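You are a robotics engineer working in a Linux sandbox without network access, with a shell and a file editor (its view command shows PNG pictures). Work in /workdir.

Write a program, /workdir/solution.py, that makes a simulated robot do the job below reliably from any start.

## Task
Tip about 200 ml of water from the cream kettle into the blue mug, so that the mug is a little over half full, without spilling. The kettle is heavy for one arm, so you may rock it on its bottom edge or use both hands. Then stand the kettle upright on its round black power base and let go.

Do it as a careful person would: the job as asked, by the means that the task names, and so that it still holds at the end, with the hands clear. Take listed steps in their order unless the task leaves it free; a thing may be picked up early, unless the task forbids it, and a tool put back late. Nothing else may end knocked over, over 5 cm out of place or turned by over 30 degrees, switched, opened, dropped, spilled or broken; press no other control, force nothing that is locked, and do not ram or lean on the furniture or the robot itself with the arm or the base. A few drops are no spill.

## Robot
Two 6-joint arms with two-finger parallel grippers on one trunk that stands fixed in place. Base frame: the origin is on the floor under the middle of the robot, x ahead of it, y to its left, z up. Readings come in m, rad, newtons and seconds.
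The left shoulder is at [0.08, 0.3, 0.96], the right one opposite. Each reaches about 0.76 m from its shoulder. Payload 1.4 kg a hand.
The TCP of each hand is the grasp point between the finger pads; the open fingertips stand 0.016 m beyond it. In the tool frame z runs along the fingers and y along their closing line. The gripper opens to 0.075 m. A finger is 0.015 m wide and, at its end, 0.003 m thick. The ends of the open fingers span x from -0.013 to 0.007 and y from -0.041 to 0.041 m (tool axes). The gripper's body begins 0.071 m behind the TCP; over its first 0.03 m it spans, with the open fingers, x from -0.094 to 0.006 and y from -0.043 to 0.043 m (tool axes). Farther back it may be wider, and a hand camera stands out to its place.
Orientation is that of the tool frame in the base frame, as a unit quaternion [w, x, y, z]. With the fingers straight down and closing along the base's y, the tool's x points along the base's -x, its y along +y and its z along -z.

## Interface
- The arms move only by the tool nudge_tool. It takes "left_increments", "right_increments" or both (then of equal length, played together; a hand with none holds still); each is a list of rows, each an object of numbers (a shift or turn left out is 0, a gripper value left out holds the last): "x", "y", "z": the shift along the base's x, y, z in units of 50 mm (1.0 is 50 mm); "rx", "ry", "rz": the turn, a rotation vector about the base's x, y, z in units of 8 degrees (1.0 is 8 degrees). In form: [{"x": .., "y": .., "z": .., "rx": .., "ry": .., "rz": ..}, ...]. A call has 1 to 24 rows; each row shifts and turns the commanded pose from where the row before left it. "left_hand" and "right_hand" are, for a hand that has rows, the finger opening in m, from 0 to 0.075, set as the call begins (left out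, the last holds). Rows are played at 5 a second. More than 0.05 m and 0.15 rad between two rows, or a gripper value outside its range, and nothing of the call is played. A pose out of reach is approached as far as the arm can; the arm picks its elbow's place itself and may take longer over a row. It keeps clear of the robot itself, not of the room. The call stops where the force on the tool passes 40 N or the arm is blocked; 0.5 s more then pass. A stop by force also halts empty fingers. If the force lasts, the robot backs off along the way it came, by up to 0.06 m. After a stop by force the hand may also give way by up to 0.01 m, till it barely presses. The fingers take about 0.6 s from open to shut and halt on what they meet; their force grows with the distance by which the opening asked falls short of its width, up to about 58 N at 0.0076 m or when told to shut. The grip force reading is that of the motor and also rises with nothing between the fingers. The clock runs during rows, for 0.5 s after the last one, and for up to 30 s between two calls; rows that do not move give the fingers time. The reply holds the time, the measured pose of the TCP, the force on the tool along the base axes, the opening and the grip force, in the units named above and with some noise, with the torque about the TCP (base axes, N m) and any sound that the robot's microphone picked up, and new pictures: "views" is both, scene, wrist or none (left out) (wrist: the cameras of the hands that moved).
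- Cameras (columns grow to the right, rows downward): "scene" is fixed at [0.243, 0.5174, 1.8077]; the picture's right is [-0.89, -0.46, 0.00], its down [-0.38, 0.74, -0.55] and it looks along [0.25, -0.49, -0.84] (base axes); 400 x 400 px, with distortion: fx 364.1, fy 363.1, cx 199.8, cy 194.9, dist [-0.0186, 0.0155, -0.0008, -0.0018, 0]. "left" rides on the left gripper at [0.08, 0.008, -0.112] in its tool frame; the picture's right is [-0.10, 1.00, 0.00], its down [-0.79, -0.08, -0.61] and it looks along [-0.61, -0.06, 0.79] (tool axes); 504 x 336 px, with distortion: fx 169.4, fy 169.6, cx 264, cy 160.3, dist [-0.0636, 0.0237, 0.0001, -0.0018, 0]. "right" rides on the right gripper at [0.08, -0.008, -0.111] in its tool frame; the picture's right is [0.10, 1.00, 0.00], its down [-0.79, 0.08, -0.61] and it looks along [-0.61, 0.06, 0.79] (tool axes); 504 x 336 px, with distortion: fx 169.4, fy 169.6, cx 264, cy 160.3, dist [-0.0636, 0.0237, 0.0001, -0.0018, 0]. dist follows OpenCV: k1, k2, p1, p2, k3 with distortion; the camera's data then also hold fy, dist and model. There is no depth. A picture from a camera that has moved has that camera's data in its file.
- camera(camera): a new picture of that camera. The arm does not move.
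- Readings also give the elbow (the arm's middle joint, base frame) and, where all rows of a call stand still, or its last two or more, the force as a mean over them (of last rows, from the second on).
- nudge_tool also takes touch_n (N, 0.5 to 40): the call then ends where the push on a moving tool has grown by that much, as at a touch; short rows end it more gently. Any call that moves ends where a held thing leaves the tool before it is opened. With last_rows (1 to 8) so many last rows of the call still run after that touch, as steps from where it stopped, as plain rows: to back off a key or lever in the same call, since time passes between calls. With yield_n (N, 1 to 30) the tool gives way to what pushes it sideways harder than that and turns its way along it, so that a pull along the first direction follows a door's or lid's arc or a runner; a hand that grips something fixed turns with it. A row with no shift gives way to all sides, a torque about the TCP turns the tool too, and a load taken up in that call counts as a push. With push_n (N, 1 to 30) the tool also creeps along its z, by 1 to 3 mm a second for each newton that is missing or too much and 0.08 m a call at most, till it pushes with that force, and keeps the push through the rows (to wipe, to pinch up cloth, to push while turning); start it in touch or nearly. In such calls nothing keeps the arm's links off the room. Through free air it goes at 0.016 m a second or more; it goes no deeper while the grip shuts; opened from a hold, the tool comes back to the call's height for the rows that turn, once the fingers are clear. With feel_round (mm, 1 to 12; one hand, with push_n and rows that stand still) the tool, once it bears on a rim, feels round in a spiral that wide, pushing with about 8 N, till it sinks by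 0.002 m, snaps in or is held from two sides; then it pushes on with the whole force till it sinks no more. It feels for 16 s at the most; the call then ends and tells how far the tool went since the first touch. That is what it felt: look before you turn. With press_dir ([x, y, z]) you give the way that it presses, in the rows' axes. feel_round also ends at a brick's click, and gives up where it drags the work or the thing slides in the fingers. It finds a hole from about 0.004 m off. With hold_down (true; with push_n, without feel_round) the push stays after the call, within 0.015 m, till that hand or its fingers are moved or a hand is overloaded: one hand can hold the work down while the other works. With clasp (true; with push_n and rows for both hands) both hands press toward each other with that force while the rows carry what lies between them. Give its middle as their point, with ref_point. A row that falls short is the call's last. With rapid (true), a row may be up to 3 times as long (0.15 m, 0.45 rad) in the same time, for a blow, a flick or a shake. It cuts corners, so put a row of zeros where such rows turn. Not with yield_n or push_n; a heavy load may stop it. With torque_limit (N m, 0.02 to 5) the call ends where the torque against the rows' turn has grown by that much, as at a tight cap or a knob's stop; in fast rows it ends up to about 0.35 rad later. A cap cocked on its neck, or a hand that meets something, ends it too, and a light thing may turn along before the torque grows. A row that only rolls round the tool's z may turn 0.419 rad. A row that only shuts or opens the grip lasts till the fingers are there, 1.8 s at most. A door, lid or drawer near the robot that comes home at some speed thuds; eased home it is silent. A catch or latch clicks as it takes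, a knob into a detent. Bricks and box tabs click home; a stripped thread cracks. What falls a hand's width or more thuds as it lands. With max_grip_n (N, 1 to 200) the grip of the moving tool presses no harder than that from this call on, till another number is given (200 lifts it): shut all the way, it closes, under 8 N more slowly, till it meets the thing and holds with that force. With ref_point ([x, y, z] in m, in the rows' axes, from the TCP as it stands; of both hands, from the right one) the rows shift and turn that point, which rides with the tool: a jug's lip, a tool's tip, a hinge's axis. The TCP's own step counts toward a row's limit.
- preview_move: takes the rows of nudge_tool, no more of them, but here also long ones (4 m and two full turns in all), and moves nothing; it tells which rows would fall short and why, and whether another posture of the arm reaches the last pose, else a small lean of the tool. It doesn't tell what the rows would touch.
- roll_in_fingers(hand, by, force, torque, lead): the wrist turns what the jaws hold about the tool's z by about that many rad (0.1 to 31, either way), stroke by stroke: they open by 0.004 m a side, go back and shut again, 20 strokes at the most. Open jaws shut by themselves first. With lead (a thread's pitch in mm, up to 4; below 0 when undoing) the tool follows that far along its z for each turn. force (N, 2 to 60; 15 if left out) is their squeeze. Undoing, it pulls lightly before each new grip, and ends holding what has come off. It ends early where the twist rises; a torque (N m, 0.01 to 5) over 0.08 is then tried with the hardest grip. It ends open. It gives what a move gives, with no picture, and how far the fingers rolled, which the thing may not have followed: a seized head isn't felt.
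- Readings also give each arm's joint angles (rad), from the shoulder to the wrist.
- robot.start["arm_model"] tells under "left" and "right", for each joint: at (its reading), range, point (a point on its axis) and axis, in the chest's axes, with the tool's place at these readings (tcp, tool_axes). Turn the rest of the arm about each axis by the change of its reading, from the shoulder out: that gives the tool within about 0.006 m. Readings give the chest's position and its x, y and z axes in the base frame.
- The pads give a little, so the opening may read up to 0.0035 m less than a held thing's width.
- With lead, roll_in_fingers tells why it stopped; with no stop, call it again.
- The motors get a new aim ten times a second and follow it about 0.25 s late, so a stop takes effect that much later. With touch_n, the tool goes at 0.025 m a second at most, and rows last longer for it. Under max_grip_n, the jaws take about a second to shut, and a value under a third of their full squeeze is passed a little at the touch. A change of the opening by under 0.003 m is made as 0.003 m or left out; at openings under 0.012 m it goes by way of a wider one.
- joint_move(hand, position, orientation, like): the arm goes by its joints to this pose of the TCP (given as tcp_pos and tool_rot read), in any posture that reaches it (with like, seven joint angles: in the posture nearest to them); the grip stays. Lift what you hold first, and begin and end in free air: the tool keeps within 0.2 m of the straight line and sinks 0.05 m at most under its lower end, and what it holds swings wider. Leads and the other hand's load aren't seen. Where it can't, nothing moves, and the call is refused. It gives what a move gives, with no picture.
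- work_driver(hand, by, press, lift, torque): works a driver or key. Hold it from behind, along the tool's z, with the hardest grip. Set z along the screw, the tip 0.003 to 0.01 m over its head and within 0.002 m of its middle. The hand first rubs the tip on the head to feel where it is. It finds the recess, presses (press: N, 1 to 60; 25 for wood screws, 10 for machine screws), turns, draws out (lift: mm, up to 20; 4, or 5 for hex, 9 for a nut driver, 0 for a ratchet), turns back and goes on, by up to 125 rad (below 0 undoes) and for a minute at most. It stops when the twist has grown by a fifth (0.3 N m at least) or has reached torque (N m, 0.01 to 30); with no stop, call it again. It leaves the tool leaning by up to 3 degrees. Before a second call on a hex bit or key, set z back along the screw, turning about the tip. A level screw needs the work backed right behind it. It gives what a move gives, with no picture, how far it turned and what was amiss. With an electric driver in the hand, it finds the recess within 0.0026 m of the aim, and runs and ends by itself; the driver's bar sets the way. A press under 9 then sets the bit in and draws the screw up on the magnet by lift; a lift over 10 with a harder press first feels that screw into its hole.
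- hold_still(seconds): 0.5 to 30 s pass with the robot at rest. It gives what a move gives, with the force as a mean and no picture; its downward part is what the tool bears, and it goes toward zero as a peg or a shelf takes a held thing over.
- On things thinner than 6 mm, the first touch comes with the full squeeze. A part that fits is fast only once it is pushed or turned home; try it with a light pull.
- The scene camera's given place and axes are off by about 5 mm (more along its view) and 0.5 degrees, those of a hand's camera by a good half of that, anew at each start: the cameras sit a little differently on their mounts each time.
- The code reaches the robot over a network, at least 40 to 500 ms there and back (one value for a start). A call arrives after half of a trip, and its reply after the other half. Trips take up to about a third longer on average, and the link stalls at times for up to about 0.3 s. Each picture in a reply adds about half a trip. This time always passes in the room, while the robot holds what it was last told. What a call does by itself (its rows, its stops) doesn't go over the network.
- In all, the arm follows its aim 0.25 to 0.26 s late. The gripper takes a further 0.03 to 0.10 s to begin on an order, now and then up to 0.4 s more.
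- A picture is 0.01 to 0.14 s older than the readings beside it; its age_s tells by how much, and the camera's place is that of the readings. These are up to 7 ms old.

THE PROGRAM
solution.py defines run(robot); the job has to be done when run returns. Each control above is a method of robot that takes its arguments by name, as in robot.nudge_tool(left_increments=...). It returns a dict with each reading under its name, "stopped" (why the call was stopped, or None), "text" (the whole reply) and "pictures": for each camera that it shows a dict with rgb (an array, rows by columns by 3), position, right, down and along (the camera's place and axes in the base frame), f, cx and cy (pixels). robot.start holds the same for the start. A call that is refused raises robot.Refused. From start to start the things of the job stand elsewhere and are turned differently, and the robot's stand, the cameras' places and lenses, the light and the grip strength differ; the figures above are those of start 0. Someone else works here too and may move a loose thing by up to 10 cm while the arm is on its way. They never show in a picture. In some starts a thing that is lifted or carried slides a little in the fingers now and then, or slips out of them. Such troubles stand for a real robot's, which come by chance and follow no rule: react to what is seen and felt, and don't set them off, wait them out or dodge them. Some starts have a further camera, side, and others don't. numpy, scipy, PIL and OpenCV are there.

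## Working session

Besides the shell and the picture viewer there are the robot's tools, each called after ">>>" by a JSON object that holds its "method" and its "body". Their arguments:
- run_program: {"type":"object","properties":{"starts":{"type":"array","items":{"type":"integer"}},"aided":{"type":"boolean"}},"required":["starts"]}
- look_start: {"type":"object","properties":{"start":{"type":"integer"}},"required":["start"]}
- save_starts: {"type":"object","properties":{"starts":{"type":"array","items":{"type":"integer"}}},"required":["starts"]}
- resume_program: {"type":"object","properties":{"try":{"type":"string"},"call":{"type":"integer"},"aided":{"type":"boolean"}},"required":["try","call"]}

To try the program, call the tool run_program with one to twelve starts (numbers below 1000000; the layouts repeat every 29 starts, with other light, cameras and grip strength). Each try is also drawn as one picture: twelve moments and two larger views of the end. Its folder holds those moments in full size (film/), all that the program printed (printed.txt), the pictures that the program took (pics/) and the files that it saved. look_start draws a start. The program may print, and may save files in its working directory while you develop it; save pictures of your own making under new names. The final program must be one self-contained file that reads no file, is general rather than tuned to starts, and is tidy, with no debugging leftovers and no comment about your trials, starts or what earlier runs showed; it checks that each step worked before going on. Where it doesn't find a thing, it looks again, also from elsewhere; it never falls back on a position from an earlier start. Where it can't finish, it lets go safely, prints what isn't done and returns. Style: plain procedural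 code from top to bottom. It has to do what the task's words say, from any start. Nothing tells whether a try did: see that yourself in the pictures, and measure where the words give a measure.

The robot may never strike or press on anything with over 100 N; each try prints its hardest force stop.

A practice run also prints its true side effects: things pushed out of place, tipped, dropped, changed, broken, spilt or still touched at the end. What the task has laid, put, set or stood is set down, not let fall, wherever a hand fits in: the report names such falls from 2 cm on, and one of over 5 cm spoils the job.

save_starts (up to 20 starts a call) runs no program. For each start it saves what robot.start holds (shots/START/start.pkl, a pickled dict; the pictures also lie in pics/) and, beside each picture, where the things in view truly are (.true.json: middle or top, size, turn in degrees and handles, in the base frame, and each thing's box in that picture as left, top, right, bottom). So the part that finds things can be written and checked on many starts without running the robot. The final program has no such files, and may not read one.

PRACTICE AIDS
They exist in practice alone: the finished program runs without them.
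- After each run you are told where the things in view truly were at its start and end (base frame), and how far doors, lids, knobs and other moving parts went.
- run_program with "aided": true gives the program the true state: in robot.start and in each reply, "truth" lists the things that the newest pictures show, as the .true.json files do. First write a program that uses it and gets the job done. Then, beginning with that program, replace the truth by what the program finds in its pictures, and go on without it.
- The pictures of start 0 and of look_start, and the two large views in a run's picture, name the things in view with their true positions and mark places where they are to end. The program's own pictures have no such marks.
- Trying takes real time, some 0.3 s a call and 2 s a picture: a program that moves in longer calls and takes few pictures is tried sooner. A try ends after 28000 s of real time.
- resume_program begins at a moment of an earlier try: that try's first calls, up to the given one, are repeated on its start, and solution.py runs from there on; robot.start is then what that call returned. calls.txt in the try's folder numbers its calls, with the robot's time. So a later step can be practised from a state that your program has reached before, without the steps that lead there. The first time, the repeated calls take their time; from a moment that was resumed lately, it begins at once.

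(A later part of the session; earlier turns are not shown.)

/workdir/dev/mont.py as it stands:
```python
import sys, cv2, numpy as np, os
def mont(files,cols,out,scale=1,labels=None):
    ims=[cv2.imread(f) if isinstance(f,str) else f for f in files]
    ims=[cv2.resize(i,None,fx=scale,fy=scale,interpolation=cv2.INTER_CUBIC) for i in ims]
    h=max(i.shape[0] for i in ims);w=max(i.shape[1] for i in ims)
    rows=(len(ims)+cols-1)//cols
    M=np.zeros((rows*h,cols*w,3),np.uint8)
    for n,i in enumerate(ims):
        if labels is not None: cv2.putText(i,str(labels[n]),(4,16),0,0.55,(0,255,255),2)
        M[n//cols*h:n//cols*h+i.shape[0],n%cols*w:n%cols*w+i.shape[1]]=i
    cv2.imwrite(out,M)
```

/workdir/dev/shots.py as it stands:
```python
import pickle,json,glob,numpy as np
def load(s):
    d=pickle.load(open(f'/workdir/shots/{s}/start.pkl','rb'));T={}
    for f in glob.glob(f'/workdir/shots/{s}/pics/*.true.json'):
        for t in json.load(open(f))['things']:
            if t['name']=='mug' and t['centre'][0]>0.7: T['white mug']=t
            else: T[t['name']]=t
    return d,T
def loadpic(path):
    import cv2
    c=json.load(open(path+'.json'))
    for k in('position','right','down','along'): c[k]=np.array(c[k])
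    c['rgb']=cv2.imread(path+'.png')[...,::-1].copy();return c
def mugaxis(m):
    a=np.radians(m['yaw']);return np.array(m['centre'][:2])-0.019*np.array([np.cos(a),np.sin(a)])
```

```bash
cd /workdir && cat src/50_carry.py src/60_pour.py src/70_run.py src/dbg.py
```

```text
def resting_load(origin, axes, share):
    """What the hand exerts to balance the kettle on its toe and to take a share of its weight off the toe."""
    lever = axes @ (state["grasp"][0] - TOE)
    way = np.cross(axes[:, 1], lever)
    moment = np.cross(axes @ (MIDDLE_OF_MASS - TOE), state["weight"] * UP) @ axes[:, 1]
    load = share * carrying_load(origin, axes) + (1 - share) * np.r_[moment * way / (way @ way), 0, 0, 0]
    return load * min(np.arccos(min(axes[2, 2], 1)) / (4 * DEG), 1)


def in_air(origin, axes):
    return (origin + axes @ TOE)[2] > FOOT + 0.035


def carry(robot, side, poses, shares=1.0):
    """Takes the held kettle through poses, bearing these shares of its weight. False if it was stopped or lost."""
    loads = [resting_load(*pose, share) for pose, share in zip(poses, np.broadcast_to(shares, len(poses)))]
    if follow(robot, side, [hand_on(*pose) for pose in poses], loads=loads):
        return holds_handle(side)
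    state["reply"] = robot.hold_still(seconds=1.5)
    joints, kettle = read_joints(side), held_kettle(side)
    load = resting_load(*kettle, 1.0 if in_air(*kettle) else 0.0) * holds_handle(side)
    restart_from_here(side, told=pose_for(side, joints + DROOP + 0.9 * give(side, joints, load)))
    return False


def flight(side, resting):
    """Poses from the kettle on its toe into the air. Stretched out, the arm sags too far to pause, so it goes in one call:
    the shoulder draws it up, and the wrist turns across."""
    low = joints_for(side, *hand_on(*on_toe(resting)))[0]
    swing, shoulder, elbow = low[0] + 8 * DEG, 0.0, min(low[2], 75 * DEG)
    axes = hand_on(UP, kettle_axes(swing + 14 * DEG, 35 * DEG))[1]
    high = joints_for(side, SHOULDER[side] + 0.4 * unit(swing) + axes @ WRIST_TO_TCP, axes)[0]
    high[1:4] = shoulder, elbow, high[1:4].sum() - shoulder - elbow
    return [kettle_in(*pose_for(side, low + (high - low) * share ** np.array([2, 1, 1, 1, 2, 2]))) for share in np.r_[0, 0, eased(19), 1]]


def swing_kettle(robot, side, goal):
    """Carries the kettle through the air to these values of lip and angles."""
    for _ in range(2):
        start = lip_values(*held_kettle(side, sent))
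        way = np.r_[goal[:3] - start[:3], wrap(goal[3:] - start[3:])]
        count = int(max(np.linalg.norm(way[:3]) / 0.015, np.abs(way[3:]).max() / (2 * DEG))) + 2
        if holds_handle(side) and carry(robot, side, [lip_pose(start + way * share) for share in np.r_[eased(count), 1]]):
            return True
    return False


def on_toe(values):
    """The kettle's origin and axes for the x and y of its toe on the base, its spout bearing and its tilt."""
    return kettle_with(TOE, np.r_[values[:2], FOOT], *values[2:])


def toe_values(ahead, spout, tilt):
    """The toe so far ahead of the base's middle."""
    return np.r_[state["base"] + ahead * unit(spout)[:2], spout, tilt]


def rock(robot, side, values, upward):
    """Tips the standing kettle onto its toe, or lets it down from there."""
    shares = np.r_[eased(7), 1] if upward else np.r_[1 - eased(10), 0, 0]
    return carry(robot, side, [on_toe(values * [1, 1, 1, share]) for share in shares], RESTING * shares)


def walk(robot, side, start, goal, shares, rows=16):
    """Slides the toe across the base. The hand bears these shares of the weight before, meanwhile and after."""
    poses = [on_toe(start + (goal - start) * share) for share in np.r_[0, 0, eased(rows), 1, 1, 1, 1]]
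    return carry(robot, side, poses, np.interp(np.arange(rows + 6), [-1, 2, rows + 2, rows + 4], np.array(shares)[[0, 1, 1, 2]]))


def over_base(side, ahead):
    """Where the kettle takes off and lands: tipped well forward, its handle turned toward the shoulder."""
    return toe_values(ahead, handy_spout(side) - 23 * DEG, 22 * DEG)


def lift_kettle(robot, side):
    """Rocks the kettle onto its toe, draws it back across the base till the shoulder can bear it, and lifts it."""
    origin, axes = kettle_pose()
    rocked, drawn = np.r_[(origin + axes @ TOE)[:2], state["kettle"][2], 9 * DEG], over_base(side, -0.05)
    poses = flight(side, drawn)
    if rock(robot, side, rocked, True) and walk(robot, side, rocked, drawn, (RESTING, 0.55, POISED)):
        TELL(robot, side, "walked")
        carry(robot, side, poses, np.interp(np.arange(len(poses)), [-1, 2], [POISED, 1]))
        TELL(robot, side, "lifted")
    return holds_handle(side) and in_air(*held_kettle(side))


def sight_base(robot):
    values, picture = find(robot, bare_base, base_likeness, near=state["base"])
    if values is not None:
        values = fit([picture], bare_base, values[:2], [0.01, 0.01], 4, 1, learn=False)
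    if values is not None:
        state["base"] = values
    return values is not None


def land_kettle(robot, side):
    """Finds the base again and brings the kettle down with its toe on the middle of it."""
    see_grasp(robot, side)
    sight_base(robot)
    for _ in range(3):
        base, poses = state["base"], flight(side, over_base(side, 0.0))[::-1]
        swing_kettle(robot, side, lip_values(*poses[0]))
        if not sight_base(robot) or flat(state["base"] - base) < 0.008:
            break
    if holds_handle(side):
        carry(robot, side, poses, np.interp(np.arange(len(poses)), [15, 19, 21], [1, 0.85, POISED]))
    TELL(robot, side, "landed")


def seat_miss(robot, guess):
    """How far the kettle's foot is from the middle of its base and how much it leans; None if no camera shows it."""
    pictures = [look(robot, camera) for camera in state["fixed"]]
    for order in (pictures[::-1], pictures):
        values = fit(order, resting_kettle, np.r_[guess, 0, 0, state["base"]], [0.01, 0.01, 4 * DEG, 2 * DEG, 2 * DEG, 0.006, 0.006], 8, 4, learn=False)
        if values is not None:
            state["kettle"], state["base"] = np.r_[values[:3], values[5:] - values[:2]], values[5:]
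            return values[:2] - values[5:], flat(values[3:5])
    return None


def seat_kettle(robot, side):
    """Slides the toe to the base's far rim and lets the kettle down; shifts it till it stands in the middle."""
    origin, axes = held_kettle(side, sent)
    start = np.r_[(origin + axes @ TOE)[:2], lip_values(origin, axes)[3:5]]
    seat = toe_values(TOE[0], handy_spout(side), 10 * DEG)
    if start[3] < 5 * DEG:
        start[3] = seat[3]
        rock(robot, side, start, True)
    walk(robot, side, start, seat, (POISED, 0.85, RESTING))
    for tries_left in range(4, -1, -1):
        rock(robot, side, seat, False)
        seen = seat_miss(robot, np.r_[held_kettle(side)[0][:2], seat[2]])
        TELL(robot, side, f"down {seen}")
        if seen is None or (flat(seen[0]) < 0.005 and seen[1] < 1.5 * DEG) or not tries_left or not holds_handle(side):
            break
        start, seat = seat, seat - np.r_[1.3 * seen[0], 0, 0]
        rock(robot, side, start, True)
        walk(robot, side, start, seat, (RESTING, 0.9, RESTING), 6)


def kettle_seated(robot):
    seen = seat_miss(robot, state["kettle"][:3])
    return seen is not None and flat(seen[0]) < 0.009 and seen[1] < 1.8 * DEG


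# The water's height above the bench at which to stop for 200 ml, what a degree more of tilt adds to it, and its weight per m.
FULL_LEVEL, LEVEL_PER_DEGREE, WEIGHT_PER_LEVEL = 0.057, 0.0065, 34.0
HEIGHTS = np.arange(0.01, 0.09, 0.0005)


def plan_pour(side, mug):
    state["mug"], state["spout"] = mug, pouring_way(side, mug)
    state["watch"] = watching_pose(OTHER[side], mug, state["spout"])


def sight_mug(robot, side):
    """Takes the free hand to where it can watch the pour and finds the mug anew. False if it isn't there."""
    move(robot, side, *state["watch"], opening=0.0)
    settle(robot, side, 0.005)
    pictures = [look(robot, camera) for camera in state["fixed"] + [side]]
    values = fit(pictures, standing_mug, state["mug"], [0.008, 0.008, 0.1], 16 if joint_error(side).any() else 44, 8)
    if values is None or flat(values - state["mug"]) > 0.025:
        return False
    state["mug"] = values
    return True


def prepare_pour(robot, side):
    """With both hands free: finds the mug, plans the pour, and lets the watching hand learn its place beside the mug."""
    watcher, found = OTHER[side], False
    park(robot, side)
    for _ in range(3):
        mug = find_anywhere(robot, standing_mug, mug_likeness)
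        if mug is not None:
            plan_pour(side, mug)
            found = sight_mug(robot, watcher) and sight_mug(robot, watcher)
        park(robot, watcher)
        if found:
            break
    return found


def inner_wall(picture):
    """The mug's far inner wall unrolled, as the log of its colours, a row for each height; NaN where it is hidden."""
    camera, foot = true_camera(picture, state["errors"]), np.r_[state["mug"][:2], BENCH]
    eye = camera["position"] - foot
    points = ring(0.035, 0, 90)[25:66] @ about("z", bearing(-eye)).T + HEIGHTS[:, None, None] * UP
    at_rim = points + (eye - points) * (MUG_HEIGHT - points[..., 2:]) / (eye[2] - points[..., 2:])
    colours = sample(cv2.GaussianBlur(picture["rgb"].astype(np.float32), (0, 0), 0.6), project(camera, foot + points))
    return np.where(np.linalg.norm(at_rim[..., :2], axis=2, keepdims=True) < 0.033, np.log(colours + 10), np.nan)


def water_level(picture, low, high):
    """The height between low and high at which the inner wall's look changes in a step; None if there is none."""
    wall = inner_wall(picture)
    steps = wall[:-10] - wall[10:]
    clear = np.isfinite(steps[..., 0]).sum(1) > 12
    heights, profile = HEIGHTS[5:-5][clear], np.nanmedian(steps[clear], axis=1)
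    profile -= median_filter(profile, (61, 1), mode="reflect")
    strength = np.hypot(profile.mean(1), 1.5 * (profile[:, 2] - profile[:, 0])) * (low < heights) * (heights < high)
    return heights[np.argmax(strength)] if strength.max(initial=0) > 0.04 else None


def next_tilt(tilt):
    """The step in tilt: long while nothing can run out, shorter as the mug fills."""
    if tilt < 58 * DEG:
        return 5 * DEG
    return 2 * DEG if not state["level"] else np.clip(0.6 * (FULL_LEVEL - state["level"]) / LEVEL_PER_DEGREE, 0.5, 1.3) * DEG


def pour(robot, side):
    """Tips the kettle step by step with its lip over the mug, till the water is high enough or something is amiss."""
    watcher, tilt, higher, step, running = OTHER[side], 50 * DEG, 0.025, 0.0, False
    offset, bias = np.zeros(6), np.zeros(6)
    for _ in range(45):
        wanted = pouring_values(state["mug"], state["spout"], tilt, higher)
        if tilt > 86 * DEG or not swing_kettle(robot, side, wanted + offset):
            break
        picture = look(robot, watcher)
        mug = fit([picture], standing_mug, state["mug"], [0.003, 0.003, 0.05], 4, 1, learn=False)
        if mug is None:
            break
        state["mug"], before = mug, state["level"]
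        expected = before + running * LEVEL_PER_DEGREE * step / DEG
        level = water_level(picture, before - 0.003, max(expected, 0.03) + 0.014) if tilt > 55 * DEG else None
        state["level"] = expected if level is None else level
        running = running or state["level"] > before + 0.003
        DEBUG_POUR(robot, side, picture, tilt, level, bias)
        if state["level"] > FULL_LEVEL:
            break
        held = lip_values(*held_kettle(side))
        pictures = [picture] + [look(robot, camera) for camera in state["fixed"][::-1]]
        seen = fit(pictures, tipped_kettle, held + bias, np.repeat([0.01, 3 * DEG], 3), 12, 3, learn=False)
        if seen is not None:
            bias = seen - held
        miss, dry = wanted - held - bias, tilt < 62 * DEG
        if dry or np.linalg.norm(miss[:3]) > 0.006:
            offset += 0.6 * miss * [1, 1, 1, 0, dry, dry]
        higher, step = 0.0, next_tilt(tilt) * (flat(miss) < 0.01 or tilt < 55 * DEG)
        tilt += step
    state["weight"] = WEIGHT - WEIGHT_PER_LEVEL * state["level"]
    swing_kettle(robot, side, pouring_values(state["mug"], state["spout"], min(tilt, 60 * DEG)) + offset)


def waiting_values():
    return pouring_values(state["mug"], state["spout"], 45 * DEG, 0.06)


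def follow_mug(robot, side):
    """With the kettle in hand: looks for the mug from where the watching hand is, then with that hand and the kettle out of the way."""
    mug = search(look(robot, OTHER[side]), standing_mug, mug_likeness, near=state["mug"])
    park(robot, OTHER[side])
    for aside in (waiting_values(), lip_values(*flight(side, over_base(side, 0.0))[-1])):
        if mug is None and swing_kettle(robot, side, aside):
            mug = find(robot, standing_mug, mug_likeness)[0]
    if mug is not None:
        plan_pour(side, mug)
    return mug is not None


def fill_mug(robot, side):
    """Carries the kettle to the mug and pours, following the mug if it has been moved."""
    for _ in range(4):
        if not swing_kettle(robot, side, waiting_values()):
            break
        see_grasp(robot, side)
        if sight_mug(robot, OTHER[side]):
            pour(robot, side)
            swing_kettle(robot, side, waiting_values())
        if state["level"] > FULL_LEVEL - 0.004 or not follow_mug(robot, side):
            break
    park(robot, OTHER[side])


def get_ready(robot):
    """Sets up what is known at the start, folds both arms away and finds the kettle."""
    state.clear()
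    state.update(reply=robot.start, fixed=[camera for camera in ("scene", "side") if camera == "scene" or camera in robot.start["pictures"]],
                 errors=np.zeros(48), doubt=np.diag(np.r_[HAND_DOUBT, HAND_DOUBT, FIXED_DOUBT, FIXED_DOUBT] ** 2),
                 grasp=(BAR, HAND_ON_BAR), weight=WEIGHT, level=0.0)
    for side in SHOULDER:
        state[side] = {"way": np.zeros(6)}
        restart_from_here(side, told=measured(side))
    for side in SHOULDER:
        park(robot, side)
        see_fingers(robot, side)
    state["kettle"] = find_anywhere(robot, standing_kettle, kettle_likeness, (0.003, 0.003))
    return state["kettle"] is not None


def run(robot):
    if not get_ready(robot):
        print("Not done: the kettle wasn't found, so nothing was poured.")
        return
    side = min(SHOULDER, key=lambda side: flat(kettle_pose()[0] - SHOULDER[side]))
    filled, seated = False, True
    for _ in range(4):
        if not turn_kettle(robot, side):
            break
        if not filled and not (prepare_pour(robot, side) and face_kettle(robot, side)):
            break
        if not take_handle(robot, side):
            continue
        if not filled and lift_kettle(robot, side):
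            fill_mug(robot, side)
            land_kettle(robot, side)
        if holds_handle(side):
            seat_kettle(robot, side)
        let_go(robot, side, 0.05)
        leave_handle(robot, side)
        park(robot, side)
        filled, seated = state["level"] > FULL_LEVEL - 0.004, kettle_seated(robot)
        if filled and seated:
            print(f"Done: the water stands {state['level'] * 1000:.0f} mm high in the mug, and the kettle is on its base.")
            return
    park(robot, side)
    if not filled:
        print("Not done: the mug hasn't got its 200 ml of water.")
    if not seated:
        print("Not done: the kettle wasn't seen to stand squarely on its base.")


import pickle
np.set_printoptions(precision=3, suppress=True, linewidth=170)
LOG = []; FITS = []; TRUTH = []
def fmt(v, n=1): return '[' + ' '.join(f'{x:.{n}f}' for x in v) + ']'
def truth():
    T = {}
    for t in TRUTH:
        if t['name'] == 'mug' and t['centre'][0] > 0.72: continue
        T[t['name']] = t
    return T
def true_kettle():
    k = truth()['kettle']; a = k['yaw'] * DEG
    return np.r_[k['centre'][:2], 0.876] - 0.0315 * unit(a), a
def true_pose():
    T = truth(); A, B = [], []
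    for n, key, p in (('kettle', 'centre', (-0.0315, 0, 0.098)), ('kettle', 'handles', (-0.1255, 0, 0.113)), ('kettle lid', 'pivot', (-0.0617, 0, 0.199)),
                      ('kettle lid', 'centre', (-0.0037, -0.0005, 0.199)), ('kettle switch', 'pivot', (-0.036, 0.0625, 0.022)), ('kettle switch', 'centre', (-0.0555, 0.0963, 0.022))):
        if n in T and (key == 'pivot' or abs(T[n].get('now', 0)) < 0.5): A.append(p); B.append(np.reshape(T[n][key], -1))
    if len(A) < 2: return None
    if len(A) == 2:
        k = T['kettle']; K = kettle_axes((k['yaw'] + 180) * DEG, k['tilt'] * DEG); return B[0] - K @ A[0], K
    A, B = np.array(A), np.array(B); K = Rotation.align_vectors(B - B.mean(0), A - A.mean(0))[0].as_matrix()
    return B.mean(0) - K @ A.mean(0), K
def angles(K):
    y = K[:, 1]; sp = bearing(y) - np.pi / 2; M = about('z', -sp) @ K
    return np.array([wrap(sp), np.arctan2(M[0, 2], M[0, 0]), np.arcsin(y[2])]) / DEG
def true_mug():
    k = truth()['mug']; a = k['yaw'] * DEG
    return np.r_[k['centre'][:2], 0.86] - 0.019 * unit(a), a
def DEBUG_FIT(pictures, model, values, prior, found, in_sight):
    n = 48; d = values - prior
    s = f"  fit{len(FITS)} {model.__name__[:9]} " + ' '.join(f"{p['camera'][:2]}{fmt(values[CAMERAS[p['camera']][:6]] / DEG) if p['camera'] in SHOULDER else ''}q{found[k]:.2f}/{in_sight[k]:.2f}" for k, p in enumerate(pictures))
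    s += f" d{fmt(d[n:] * 1000, 0)}"
    if model is standing_kettle and 'kettle' in truth(): c, a = true_kettle(); s += f" err{fmt((values[n:n+2] - c[:2]) * 1000, 0)}{wrap(values[n+2] - a - np.pi) / DEG:.0f}"
    if VERBOSE: print(s)
    else: say(s)
    FITS.append(1)
    if len(POUR) > 2 and model in (standing_mug, tipped_kettle) and len(FITS) % 5 and found[-1] > 0.6: return
    for k, p in enumerate(pictures):
        px, _, kinds, _ = outline_in(p, model, values); z = 2 if p['f'] < 250 else 3
        im = p['rgb'][..., ::-1].copy(); im[p['layers'][..., 2] < 0.5, 2] = 110; im = cv2.resize(im, None, fx=z, fy=z, interpolation=cv2.INTER_CUBIC); u = (px + 0.5) * z - 0.5
        for x, kk in zip(u, kinds): cv2.circle(im, tuple(np.round(x * 16).astype(int).tolist()), 16, [(0, 255, 0), (0, 255, 255), (0, 0, 255), (255, 0, 255)][int(kk)], -1, cv2.LINE_AA, 4)
        lo = np.clip(u.min(0) - 50, 0, [im.shape[1] - 50, im.shape[0] - 50]).astype(int); hi = np.maximum(u.max(0) + 50, lo + 50).astype(int)
        cv2.imwrite(f"fit{len(FITS)-1:02d}_{p['camera']}.jpg", im[lo[1]:hi[1], lo[0]:hi[0]])
VERBOSE = False
def DEBUG_SAY(robot, side, tag=''):
    r = state["reply"]; p, R = actual(side); w = sent(side); T = truth()
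    s = f"{tag} #{robot.n} t{r['clock']:.0f} e{fmt((p-w[0])*1000,0)} r{fmt(turn_of(R@w[1].T)/DEG,0)} w{grip_width(side)*1000:.1f} lag{np.linalg.norm(state[side]['told'][0] - measured(side)[0]) * 1000:.0f}"
    s += f" F{fmt(r[side + '_force'], 0)}"
    k = T.get('kettle')
    if k: s += f" K{fmt(true_kettle()[0][:2],3)} y{k['yaw']:.0f} t{k['tilt']}"
    k = T.get('kettle base')
    if k: s += f" B{fmt(k['centre'][:2],3)} y{k['yaw']:.0f}"
    for n in ('kettle lid', 'kettle switch'):
        if n in T and abs(T[n]['now']) > 0.5: s += f" {n[7:]}{T[n]['now']}"
    say(s)
def fv(v): return fmt(v[:3] * 1000, 0) + fmt(wrap(v[3:]) / DEG)
def TELL(robot, side, tag=''):
    if TRUTH: robot.camera(camera='scene')
    DEBUG_SAY(robot, side, tag); tp = true_pose() if TRUTH else None
    if tp: h = held_kettle(side); say('    true', fmt(angles(tp[1])), 'true-held', fv(lip_values(*tp) - lip_values(*h)), 'toe', fmt((tp[0] + tp[1] @ TOE - h[0] - h[1] @ TOE) * 1000, 0), 'toe on base', fmt((tp[0] + tp[1] @ TOE - np.r_[truth().get('kettle base', {'centre': state['kettle']})['centre'][:2], FOOT]) @ about('z', angles(tp[1])[0] * DEG) * 1000, 0))
STATES = {}
RESUMED = None
class Spy:
    def __init__(self, robot):
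        self.robot, self.start, self.Refused, self.n = robot, robot.start, robot.Refused, RESUMED[0] if RESUMED else 0
    def __getattr__(self, name):
        def call(*a, **k):
            r = getattr(self.robot, name)(*a, **k); self.n += 1
            if 'truth' in r: TRUTH[:] = r['truth']
            STATES[self.n] = pickle.dumps({k: v for k, v in state.items() if k not in ('reply', 'pictures')} | {'reply': {k: v for k, v in (r if 'clock' in r and 'left_tcp_pos' in r else state['reply']).items() if k != 'pictures'}})
            pickle.dump(STATES, open('states.pkl', 'wb'))
            return r
        return call
def begin(robot):
    state["reply"] = robot.start; TRUTH[:] = robot.start.get('truth', [])
    if RESUMED: state.update(pickle.loads(RESUMED[1]))
    return Spy(robot)
POUR = []
def DEBUG_POUR(robot, side, picture, tilt, level, bias):
    held = lip_values(*held_kettle(side)); tp = true_pose() if TRUTH else None
    POUR.append(({k: v for k, v in picture.items() if k != 'layers'}, state['mug'], state['errors'], held + bias, tilt, level)); pickle.dump(POUR, open('pour.pkl', 'wb'))
    s = f"pour #{robot.n} t{tilt / DEG:.1f} seen{(held + bias)[4] / DEG:.1f} lip{fmt((held + bias - np.r_[state['mug'][:2], BENCH, 0, 0, 0])[:3] @ about('z', state['spout']) * 1000, 0)} lev{-1 if level is None else level * 1000:.1f} w{grip_width(side) * 1000:.1f}"
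    if tp and 'mug' in truth(): s += f" true{fmt((lip_values(*tp)[:3] - true_mug()[0]) @ about('z', state['spout']) * 1000, 0)}"
    say(s)
def say(*a): print(*a, file=open('log.txt', 'a'))
main = run
def run(robot): main(begin(robot))
```

```bash
cd /workdir && sed -n 112,160p src/20_see.py; cat dev/rep.py dev/lv2.py dev/lv3.py dev/watch.py dev/m.py; ls dev runs | tr '\n' ' '
```

```text
def mug_outline(eye):
    rim, foot = ring(0.0393, MUG_HEIGHT, 36), ring(0.037, 0.002, 36)
    bow = np.linspace(-1.3, 1.3, 12)
    handle = np.c_[0.039 + 0.0318 * np.cos(bow), 0 * bow, 0.053 + 0.0318 * np.sin(bow)]
    rows = np.vstack([edge(rim, MUG_HEIGHT * UP, np.where(facing(rim, eye) > 0.15, WARM, ANY), closed=True),
                      edge(foot, 0.01 * UP, BLUE, facing(foot, eye) > 0, closed=True),
                      *cone_edges((0.037, 0.012), (0.0393, 0.085), eye, BLUE, 8), *tube_edges(handle, 0.006, eye, ANY)])
    return drop_hidden(rows, eye, lambda z: 0.038, 0.094)


def finger_outline(half):
    """Both fingers, so far from the middle, as their hand's camera sees them."""
    sides = [(path_through(corners, 20) + [0, half, 0]) * [1, sign, 1] for corners in FINGER for sign in (-1, 1)]
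    return np.vstack([edge(points, points.mean(0) + UP, ANY) for points in sides])


def project(picture, points):
    """Pixels of points in the base frame."""
    offset = points - picture["position"]
    depth = np.maximum(offset @ picture["along"], 0.01)
    x, y = (np.clip(offset @ picture[way] / depth, -2, 2) for way in ("right", "down"))
    k1, k2, p1, p2, k3 = picture.get("dist", np.zeros(5))
    r2 = x * x + y * y
    grow = 1 + r2 * (k1 + r2 * (k2 + r2 * k3))
    u = x * grow + 2 * p1 * x * y + p2 * (r2 + 2 * x * x)
    v = y * grow + 2 * p2 * x * y + p1 * (r2 + 2 * y * y)
    return np.stack([picture["f"] * u + picture["cx"], picture.get("fy", picture["f"]) * v + picture["cy"]], -1)


def robot_mask(picture, camera, sides):
    """The pixels that these arms and hands may cover."""
    mask = np.zeros(picture["rgb"].shape[:2], np.uint8)
    for side in sides:
        place, axes = measured(side)
        half = grip_width(side) / 2
        parts = [[(x, sign * y, z) for z, xs, ys in ((0.018, (-0.013, 0.007), (half, half + 0.004)),
                                                     (-0.062, (-0.09, 0.007), (half, half + 0.028))) for x in xs for y in ys] for sign in (-1, 1)]
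        parts.append([(x, y, z) for x in (-0.094, 0.008) for y in (-0.05, 0.05) for z in (-0.055, -0.14)])
        for part in parts:
            corners = project(picture, place + np.array(part) @ axes.T)
            cv2.fillConvexPoly(mask, cv2.convexHull(corners.astype(np.int32)), 1)
        if side != camera:
            points = arm_points(side, joints_for(side, place, axes)[0])[0]
            for point in np.vstack([np.linspace(a, b, 8) for a, b in zip(points[:3], points[1:4])]):
                depth = (point - picture["position"]) @ picture["along"]
                if depth > 0.08:
                    cv2.circle(mask, project(picture, point).astype(int).tolist(), int(0.05 * picture["f"] / depth), 1, -1)
    return cv2.dilate(mask, np.ones((7, 7), np.uint8))
exec(open('/workdir/dev/vis.py').read())
for f in ('40_take','50_carry','60_pour'): exec(compile(open(f'/workdir/src/{f}.py').read(),f,'exec'))
_d=open('/workdir/src/dbg.py').read()
exec(_d[_d.index('LOG = []'):_d.index('def DEBUG_FIT')]); exec(_d[_d.index('def fv('):_d.index('def TELL')])
def DEBUG_SAY(*a): pass
TELL=DEBUG_POUR=DEBUG_SAY
CACHE={}
def index(run):
    if run not in CACHE:
        calls=[int(l.split()[0]) for l in open(f'/workdir/runs/{run}/calls.txt') if l.split()[-1]=='camera']
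        files=sorted(f[:-4] for f in glob.glob(f'/workdir/runs/{run}/pics/*.png') if not os.path.basename(f).startswith('000'))
        S=pickle.load(open(f'/workdir/runs/{run}/states.pkl','rb')); calls=[c for c in calls if c in S]
        CACHE[run]=dict(zip(calls,files[-len(calls):])),S
    return CACHE[run]
def cams(run): return {n:f.split('_')[-1] for n,f in index(run)[0].items()}
def restore(run,n):
    S=index(run)[1]; state.update(pickle.loads(S[n])); TRUTH[:]=state.get('truth') or state['reply'].get('truth',[])
def pic(run,n,**k):
    f=index(run)[0][n]; return prepare(loadpic(f),f.split('_')[-1],**k)
class Replay:
    "gives the saved pictures nearest to call n"
    def __init__(s,run,n): s.run,s.n=run,n; restore(run,n)
    def camera(s,camera):
        m=min((m for m,c in cams(s.run).items() if c==camera),key=lambda m:abs(m-s.n)); return {'pictures':{camera:loadpic(index(s.run)[0][m])}}
exec(open('/workdir/dev/lv.py').read().split("if __name__")[0])
def walls(run):
    log=pickle.load(open(f'/workdir/runs/{run}/pour.pkl','rb')); W=[]
    for e in log:
        pic,state['mug'],state['errors']=e[:3]
        W.append(np.exp(inner_wall(pic))-10)
    return np.array(W),log
if __name__=='__main__':
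  ims=[];names=[];n=int(sys.argv[1])
  for run in sys.argv[2:]:
    W,log=walls(run); dry=W[3]
    for i in range(len(W)-n,len(W)):
        d=np.nan_to_num(W[i]-dry); d-=np.median(d[120:],axis=(0,1))*0
        ims.append(cv2.resize(np.clip(128+4*d,0,255)[::-1,:,::-1].astype(np.uint8),(205,240),interpolation=cv2.INTER_NEAREST)); names.append(f'{run[4:]} {i}')
    w=W[-1]
    for c in (10,20,30):
        print(run,c,' | '.join(f"{HEIGHTS[h]*1000:.0f}: {np.round(dry[h,c]).astype(int)}>{np.round(w[h,c]).astype(int)}" for h in (20,40,60,80,110) if np.isfinite(w[h,c,0])))
  mont(ims,n,'/workdir/view/a.png',1,names)
exec(open('/workdir/dev/lv.py').read().split("if __name__")[0])
ims=[];names=[]
for run in sys.argv[1:]:
    log=pickle.load(open(f'/workdir/runs/{run}/pour.pkl','rb'))
    pic,state['mug'],state['errors'],seen=log[-3][:4]
    im=cv2.resize(pic['rgb'][...,::-1],None,fx=2,fy=2,interpolation=cv2.INTER_CUBIC)
    for model,v in ((standing_mug,state['mug']),(tipped_kettle,seen)):
        px=outline_in(pic,model,np.r_[state['errors'],v])[0]
        for x in (px+0.5)*2-0.5: cv2.circle(im,tuple(np.round(x*16).astype(int).tolist()),16,(0,255,0),-1,cv2.LINE_AA,4)
    cam=true_camera(pic,state['errors']); d=cam['position']-np.r_[state['mug'][:2],0.955]
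    print(run,'dist',np.linalg.norm(d).round(3),'elev',np.round(np.arctan2(d[2],flat(d))/DEG),'az-spout',np.round(wrap(bearing(d)-seen[3])/DEG),'joints',np.round(pic['joints']/DEG),'mug',state['mug'],'spout',np.round(seen[3]/DEG))
    ims.append(im);names.append(run)
mont(ims,2,'/workdir/view/a.png',1,names)
exec(open('/workdir/dev/vis.py').read())
import time
state['weight']=14;state['grasp']=(BAR,hand(-85*DEG,-5*DEG))
def parked(side):
    sw=35*DEG*np.sign(SHOULDER[side][1]); return joints_for(side,SHOULDER[side]+0.27*unit(sw)+0.16*UP,hand(sw,50*DEG))[0]
for s in map(int,sys.argv[1:]):
    T=load(s)[1]; k=tk(T); m=tm(T); state['kettle']=k
    side=min(SHOULDER,key=lambda q:flat(np.r_[k[:2],0]-SHOULDER[q])); o=OTHER[side]
    t=time.time(); sp=pouring_way(side,m); p,R=watching_pose(o,m,sp); t=time.time()-t
    eye=p+R@CAMERA_PLACE[o]; rim=np.r_[m[:2],0.955]; d=eye-rim
    sweep=[lip_pose(pouring_values(m,sp,x*DEG)) for x in (45,65,85)]
    busy=np.vstack([np.vstack([placed(KETTLE_BALLS,*q),arm_balls(side,*hand_on(*q))]) for q in sweep])
    q0=parked(o); q1=joints_for(o,p,R)[0]; path=[arm_balls(o,*pose_for(o,q0+(q1-q0)*x)) for x in np.linspace(0,1,15)]
    hv=lip_pose(pouring_values(m,sp,45*DEG,0.06)); busy2=np.vstack([placed(KETTLE_BALLS,*hv),arm_balls(side,*hand_on(*hv))])
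    X=about('z',k[2]-np.pi/2); met=np.array([np.r_[np.r_[k[:2],0.86]+X@[x,y,z],0.0] for x,z in ((-0.16,0.06),(-0.07,0.21),(-0.01,0.21),(-0.12,0.17)) for y in (-0.195,-0.25)])
    print(s,side,f"sp{sp/DEG:.0f} c{pouring_cost(side,m,sp)*1000:.0f} d{np.linalg.norm(d):.3f} el{np.arctan2(d[2],flat(d))/DEG:.0f} ar{wrap(bearing(d)-sp)/DEG:.0f} q{np.round(q1/DEG).astype(int)} gap{gap(path[-1],busy)*1000:.0f} path{min(gap(b,busy2) for b in path)*1000:.0f} low{min((b[:,2]-b[:,3])[[0,1,2,3,4,5]].min() for b in path)-0.86:.2f} met{min(gap(b,met) for b in path)*1000:.0f} vm{view_margin(np.vstack([rim+ring(.04,0,8),rim+ring(.04,-.095,8)]),eye,R):.2f} vl{view_margin(sweep[1][0]+ring(.06,.2,8)@sweep[1][1].T,eye,R):.2f} t{t:.1f}")
import sys,glob,os,cv2
sys.path.insert(0,'/workdir/dev')
from mont import mont
# usage: m.py out cols scale files...
out,cols,scale=sys.argv[1],int(sys.argv[2]),float(sys.argv[3]);fs=sys.argv[4:]
mont(fs,cols,f'/workdir/view/{out}.png',scale,[os.path.basename(f)[:-4] for f in fs])
dev: cal.py cal2.py cal3.py common.py crop.py e0.py e1.py e10.py e11.py e12.py e13.py e14.py e15.py e16.py e17.py e18.py e19.py e2.py e20.py e21.py e22.py e23.py e24.py e25.py e26.py e27.py e28.py e29.py e3.py e30.py e31.py e32.py e33.py e4.py e5.py e6.py e7.py e8.py e9.py ekf.py feas.py fits.py fr.py fr2.py fr3.py kin.py lag.py lag2.py lag3.py last.sh level.py lib.py looks.py looks2.py lv.py lv2.py lv3.py m.py map.py mk.sh mont.py ov.py plan.py plan2.py rect.py rect2.py rep.py shots.py srch.py srch2.py stiff.py stiff2.py stiff3.py stiff4.py t1.py t2.py t3.py t4.py t5.py t6.py t7.py t8.py t9.py tab.py vis.py watch.py  runs: 003_start23 004_start23 005_start23 006_start23 007_start23 008_start23 009_start23 010_start23 011_start23 012_start4 013_start23 014_start4 015_start23 016_start23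 017_start4 018_start4 018_start6 019_start6 020_start6 021_start6 022_start6 023_start6 024_start6 025_start6 026_start6 027_start6 028_start6 029_start1 030_start1 030_start12 030_start2 030_start3 030_start7 030_start9 031_start6 032_start6 033_start6 034_start6 035_start6 036_start6 037_start6 038_start1 038_start12 038_start2 038_start6 039_start1 039_start17 040_start1 041_start1 042_start1 042_start11 043_start1 043_start10 044_start10 045_start10 046_start10 047_start10 048_start10 049_start10 050_start10 051_start10 052_start10 053_start10 054_start10 055_start10 056_start10 056_start2 057_start10 058_start10 059_start0 059_start10 059_start17 059_start2 
```

View /workdir/start0/pics/000_scene.png

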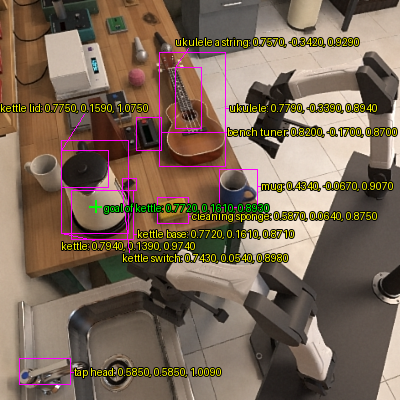

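```bash
cd /workdir && cat dev/lv.py dev/vis.py; ls runs/*/pour.pkl; python dev/lv2.py 9 059_start0 059_start2 059_start10 059_start17
```

```text
exec(open('/workdir/dev/vis.py').read())
for f in ('40_take','50_carry','60_pour'): exec(open(f'/workdir/src/{f}.py').read())
def crop(pic,z=4):
    cam=true_camera(pic,state['errors']); u=project(cam,np.r_[state['mug'][:2],0.955]+np.vstack([ring(0.055,0,8),ring(0.02,0.04,4)])); lo=np.maximum(u.min(0),0).astype(int); hi=u.max(0).astype(int)
    return cv2.resize(pic['rgb'][lo[1]:hi[1],lo[0]:hi[0],::-1],(260,260),interpolation=cv2.INTER_CUBIC)
if __name__=='__main__':
  ims=[];names=[]
  for run in sys.argv[2:]:
    log=pickle.load(open(f'/workdir/runs/{run}/pour.pkl','rb')); n=int(sys.argv[1])
    for i in np.linspace(max(len(log)-11,0),len(log)-1,n).round().astype(int):
        pic,state['mug'],state['errors'],seen,tv=log[i][:5]
        w=np.nan_to_num(np.exp(inner_wall(pic))-10); w=np.clip(w*200/np.percentile(w,98),0,255)[::-1,:,::-1].astype(np.uint8)
        ims.append(np.vstack([crop(pic),cv2.resize(w,(260,240),interpolation=cv2.INTER_NEAREST)])); names.append(f'{run[4:]} {i}')
  mont(ims,int(sys.argv[1]),'/workdir/view/a.png',1,names)
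import sys,glob,pickle,json,os; sys.path.insert(0,'/workdir/dev')
for f in sorted(glob.glob('/workdir/src/[1-3]*.py')): exec(compile(open(f).read(),f,'exec'))
from shots import load,loadpic
from mont import mont
np.set_printoptions(precision=4,suppress=True,linewidth=170)
def tk(T):
    k=T['kettle'];a=k['yaw']*DEG;return np.r_[np.array(k['centre'][:2])-0.0315*unit(a)[:2],wrap(a+np.pi),0,0]
def tm(T):
    k=T['mug'];a=k['yaw']*DEG;return np.r_[np.array(k['centre'][:2])-0.019*unit(a)[:2],a]
def wristpic(path,width=0.075):
    "a saved wrist picture; the hand's pose is rebuilt from the camera's"
    c=loadpic(path);side=path.split('_')[-1];sg=1 if side=='left' else -1
    M=np.array([[-0.10*sg,1,0],[-0.79,-0.08*sg,-0.61],[-0.61,-0.06*sg,0.79]]).T
    u,_,v=np.linalg.svd(np.c_[c['right'],c['down'],c['along']]@M.T);R=u@v
    p=c['position']-R@[0.08,0.008*sg,-0.112];q=Rotation.from_matrix(R).as_quat()
    other='right' if sg==1 else 'left'
    state['reply']={side+'_tcp_pos':p,side+'_tool_rot':q[[3,0,1,2]],side+'_grip_width':width,other+'_tcp_pos':[0.0,-0.7*sg,0.8],other+'_tool_rot':[0,0,1,0],other+'_grip_width':0.075}
    return prepare(c,side)
def overlay(pic,model,values,s=3,margin=14,mask=False):
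    im=pic['rgb'][...,::-1].copy()
    if mask: im[pic['layers'][...,2]<0.5,2]=120
    im=cv2.resize(im,None,fx=s,fy=s,interpolation=cv2.INTER_CUBIC)
    px,n,k,_=outline_in(pic,model,values);u=(px+0.5)*s-0.5
    for x,kk in zip(u,k): cv2.circle(im,tuple(np.round(x*16).astype(int).tolist()),16,[(0,255,0),(0,255,255),(0,0,255),(255,0,255)][int(kk)],-1,cv2.LINE_AA,4)
    a=np.maximum(u.min(0)-margin*s,0).astype(int);b=(u.max(0)+margin*s).astype(int)
    return im[a[1]:b[1],a[0]:b[0]].copy()
def reset(): state['errors'],state['doubt']=np.zeros(48),np.diag(np.r_[HAND_DOUBT,HAND_DOUBT,FIXED_DOUBT,FIXED_DOUBT]**2)
reset()
LAST={}
def DEBUG_FIT(*a): LAST['fit']=a
runs/056_start10/pour.pkl
runs/058_start10/pour.pkl
runs/059_start0/pour.pkl
runs/059_start10/pour.pkl
runs/059_start17/pour.pkl
runs/059_start2/pour.pkl
059_start0 10 20: [65 59 52]>[56 54 50] | 30: [65 61 53]>[56 54 51] | 40: [74 69 63]>[44 41 38] | 50: [88 82 74]>[67 64 57] | 65: [90 84 75]>[80 74 66]
059_start0 20 20: [48 44 40]>[85 83 80] | 30: [78 71 63]>[95 94 88] | 40: [97 89 77]>[111 107 100] | 50: [106  98  86]>[105  97  89] | 65: [102  94  85]>[100  92  82]
059_start0 30 20: [37 33 30]>[55 53 49] | 30: [55 50 44]>[61 59 55] | 40: [86 79 68]>[83 78 69] | 50: [104  95  82]>[94 85 75] | 65: [100  92  81]>[51 40 32]
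059_start2 10 20: [118 107  90]>[104  93  80] | 30: [129 114  97]>[108  96  83] | 40: [136 121 102]>[116 103  87] | 50: [151 135 116]>[126 114  98] | 65: [168 153 132]>[135 123 108]
059_start2 20 20: [87 78 66]>[72 65 57] | 30: [123 108  93]>[119 106  94] | 40: [159 142 122]>[142 126 109] | 50: [172 155 134]>[152 137 119] | 65: [174 159 138]>[149 135 118]
059_start2 30 20: [70 63 53]>[65 57 50] | 30: [103  93  80]>[100  90  78] | 40: [136 121 103]>[128 114  98] | 50: [150 135 113]>[142 124 107] | 65: [156 140 119]>[149 133 113]
059_start10 10 20: [60 55 54]>[75 71 71] | 30: [72 67 66]>[74 69 70] | 40: [89 81 78]>[91 88 92] | 50: [98 90 88]>[81 79 80] | 65: [104  97  95]>[73 69 69]
059_start10 20 20: [58 53 52]>[67 62 64] | 30: [66 61 60]>[80 74 74] | 40: [70 66 65]>[98 91 92] | 50: [76 70 71]>[93 88 90] | 65: [84 78 77]>[65 59 59]
059_start10 30 20: [50 45 42]>[69 63 64] | 30: [63 57 54]>[72 67 67] | 40: [72 64 61]>[75 70 71] | 50: [80 73 69]>[78 73 74] | 65: [96 87 82]>[73 65 63]
059_start17 10 20: [45 40 35]>[47 42 36] | 30: [56 50 44]>[55 49 42] | 40: [64 58 50]>[61 55 48] | 50: [68 62 54]>[66 59 51] | 65: [73 65 57]>[74 66 57]
059_start17 20 20: [49 45 41]>[49 45 41] | 30: [57 52 47]>[57 53 47] | 40: [70 65 57]>[71 65 58] | 50: [89 81 72]>[89 81 72] | 65: [104  94  82]>[101  92  81]
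059_start17 30 20: [79 73 64]>[78 72 64] | 30: [95 87 76]>[96 87 76] | 40: [106  97  85]>[107  98  86] | 50: [114 104  91]>[116 105  93] | 65: [126 115 101]>[123 112  98]
```

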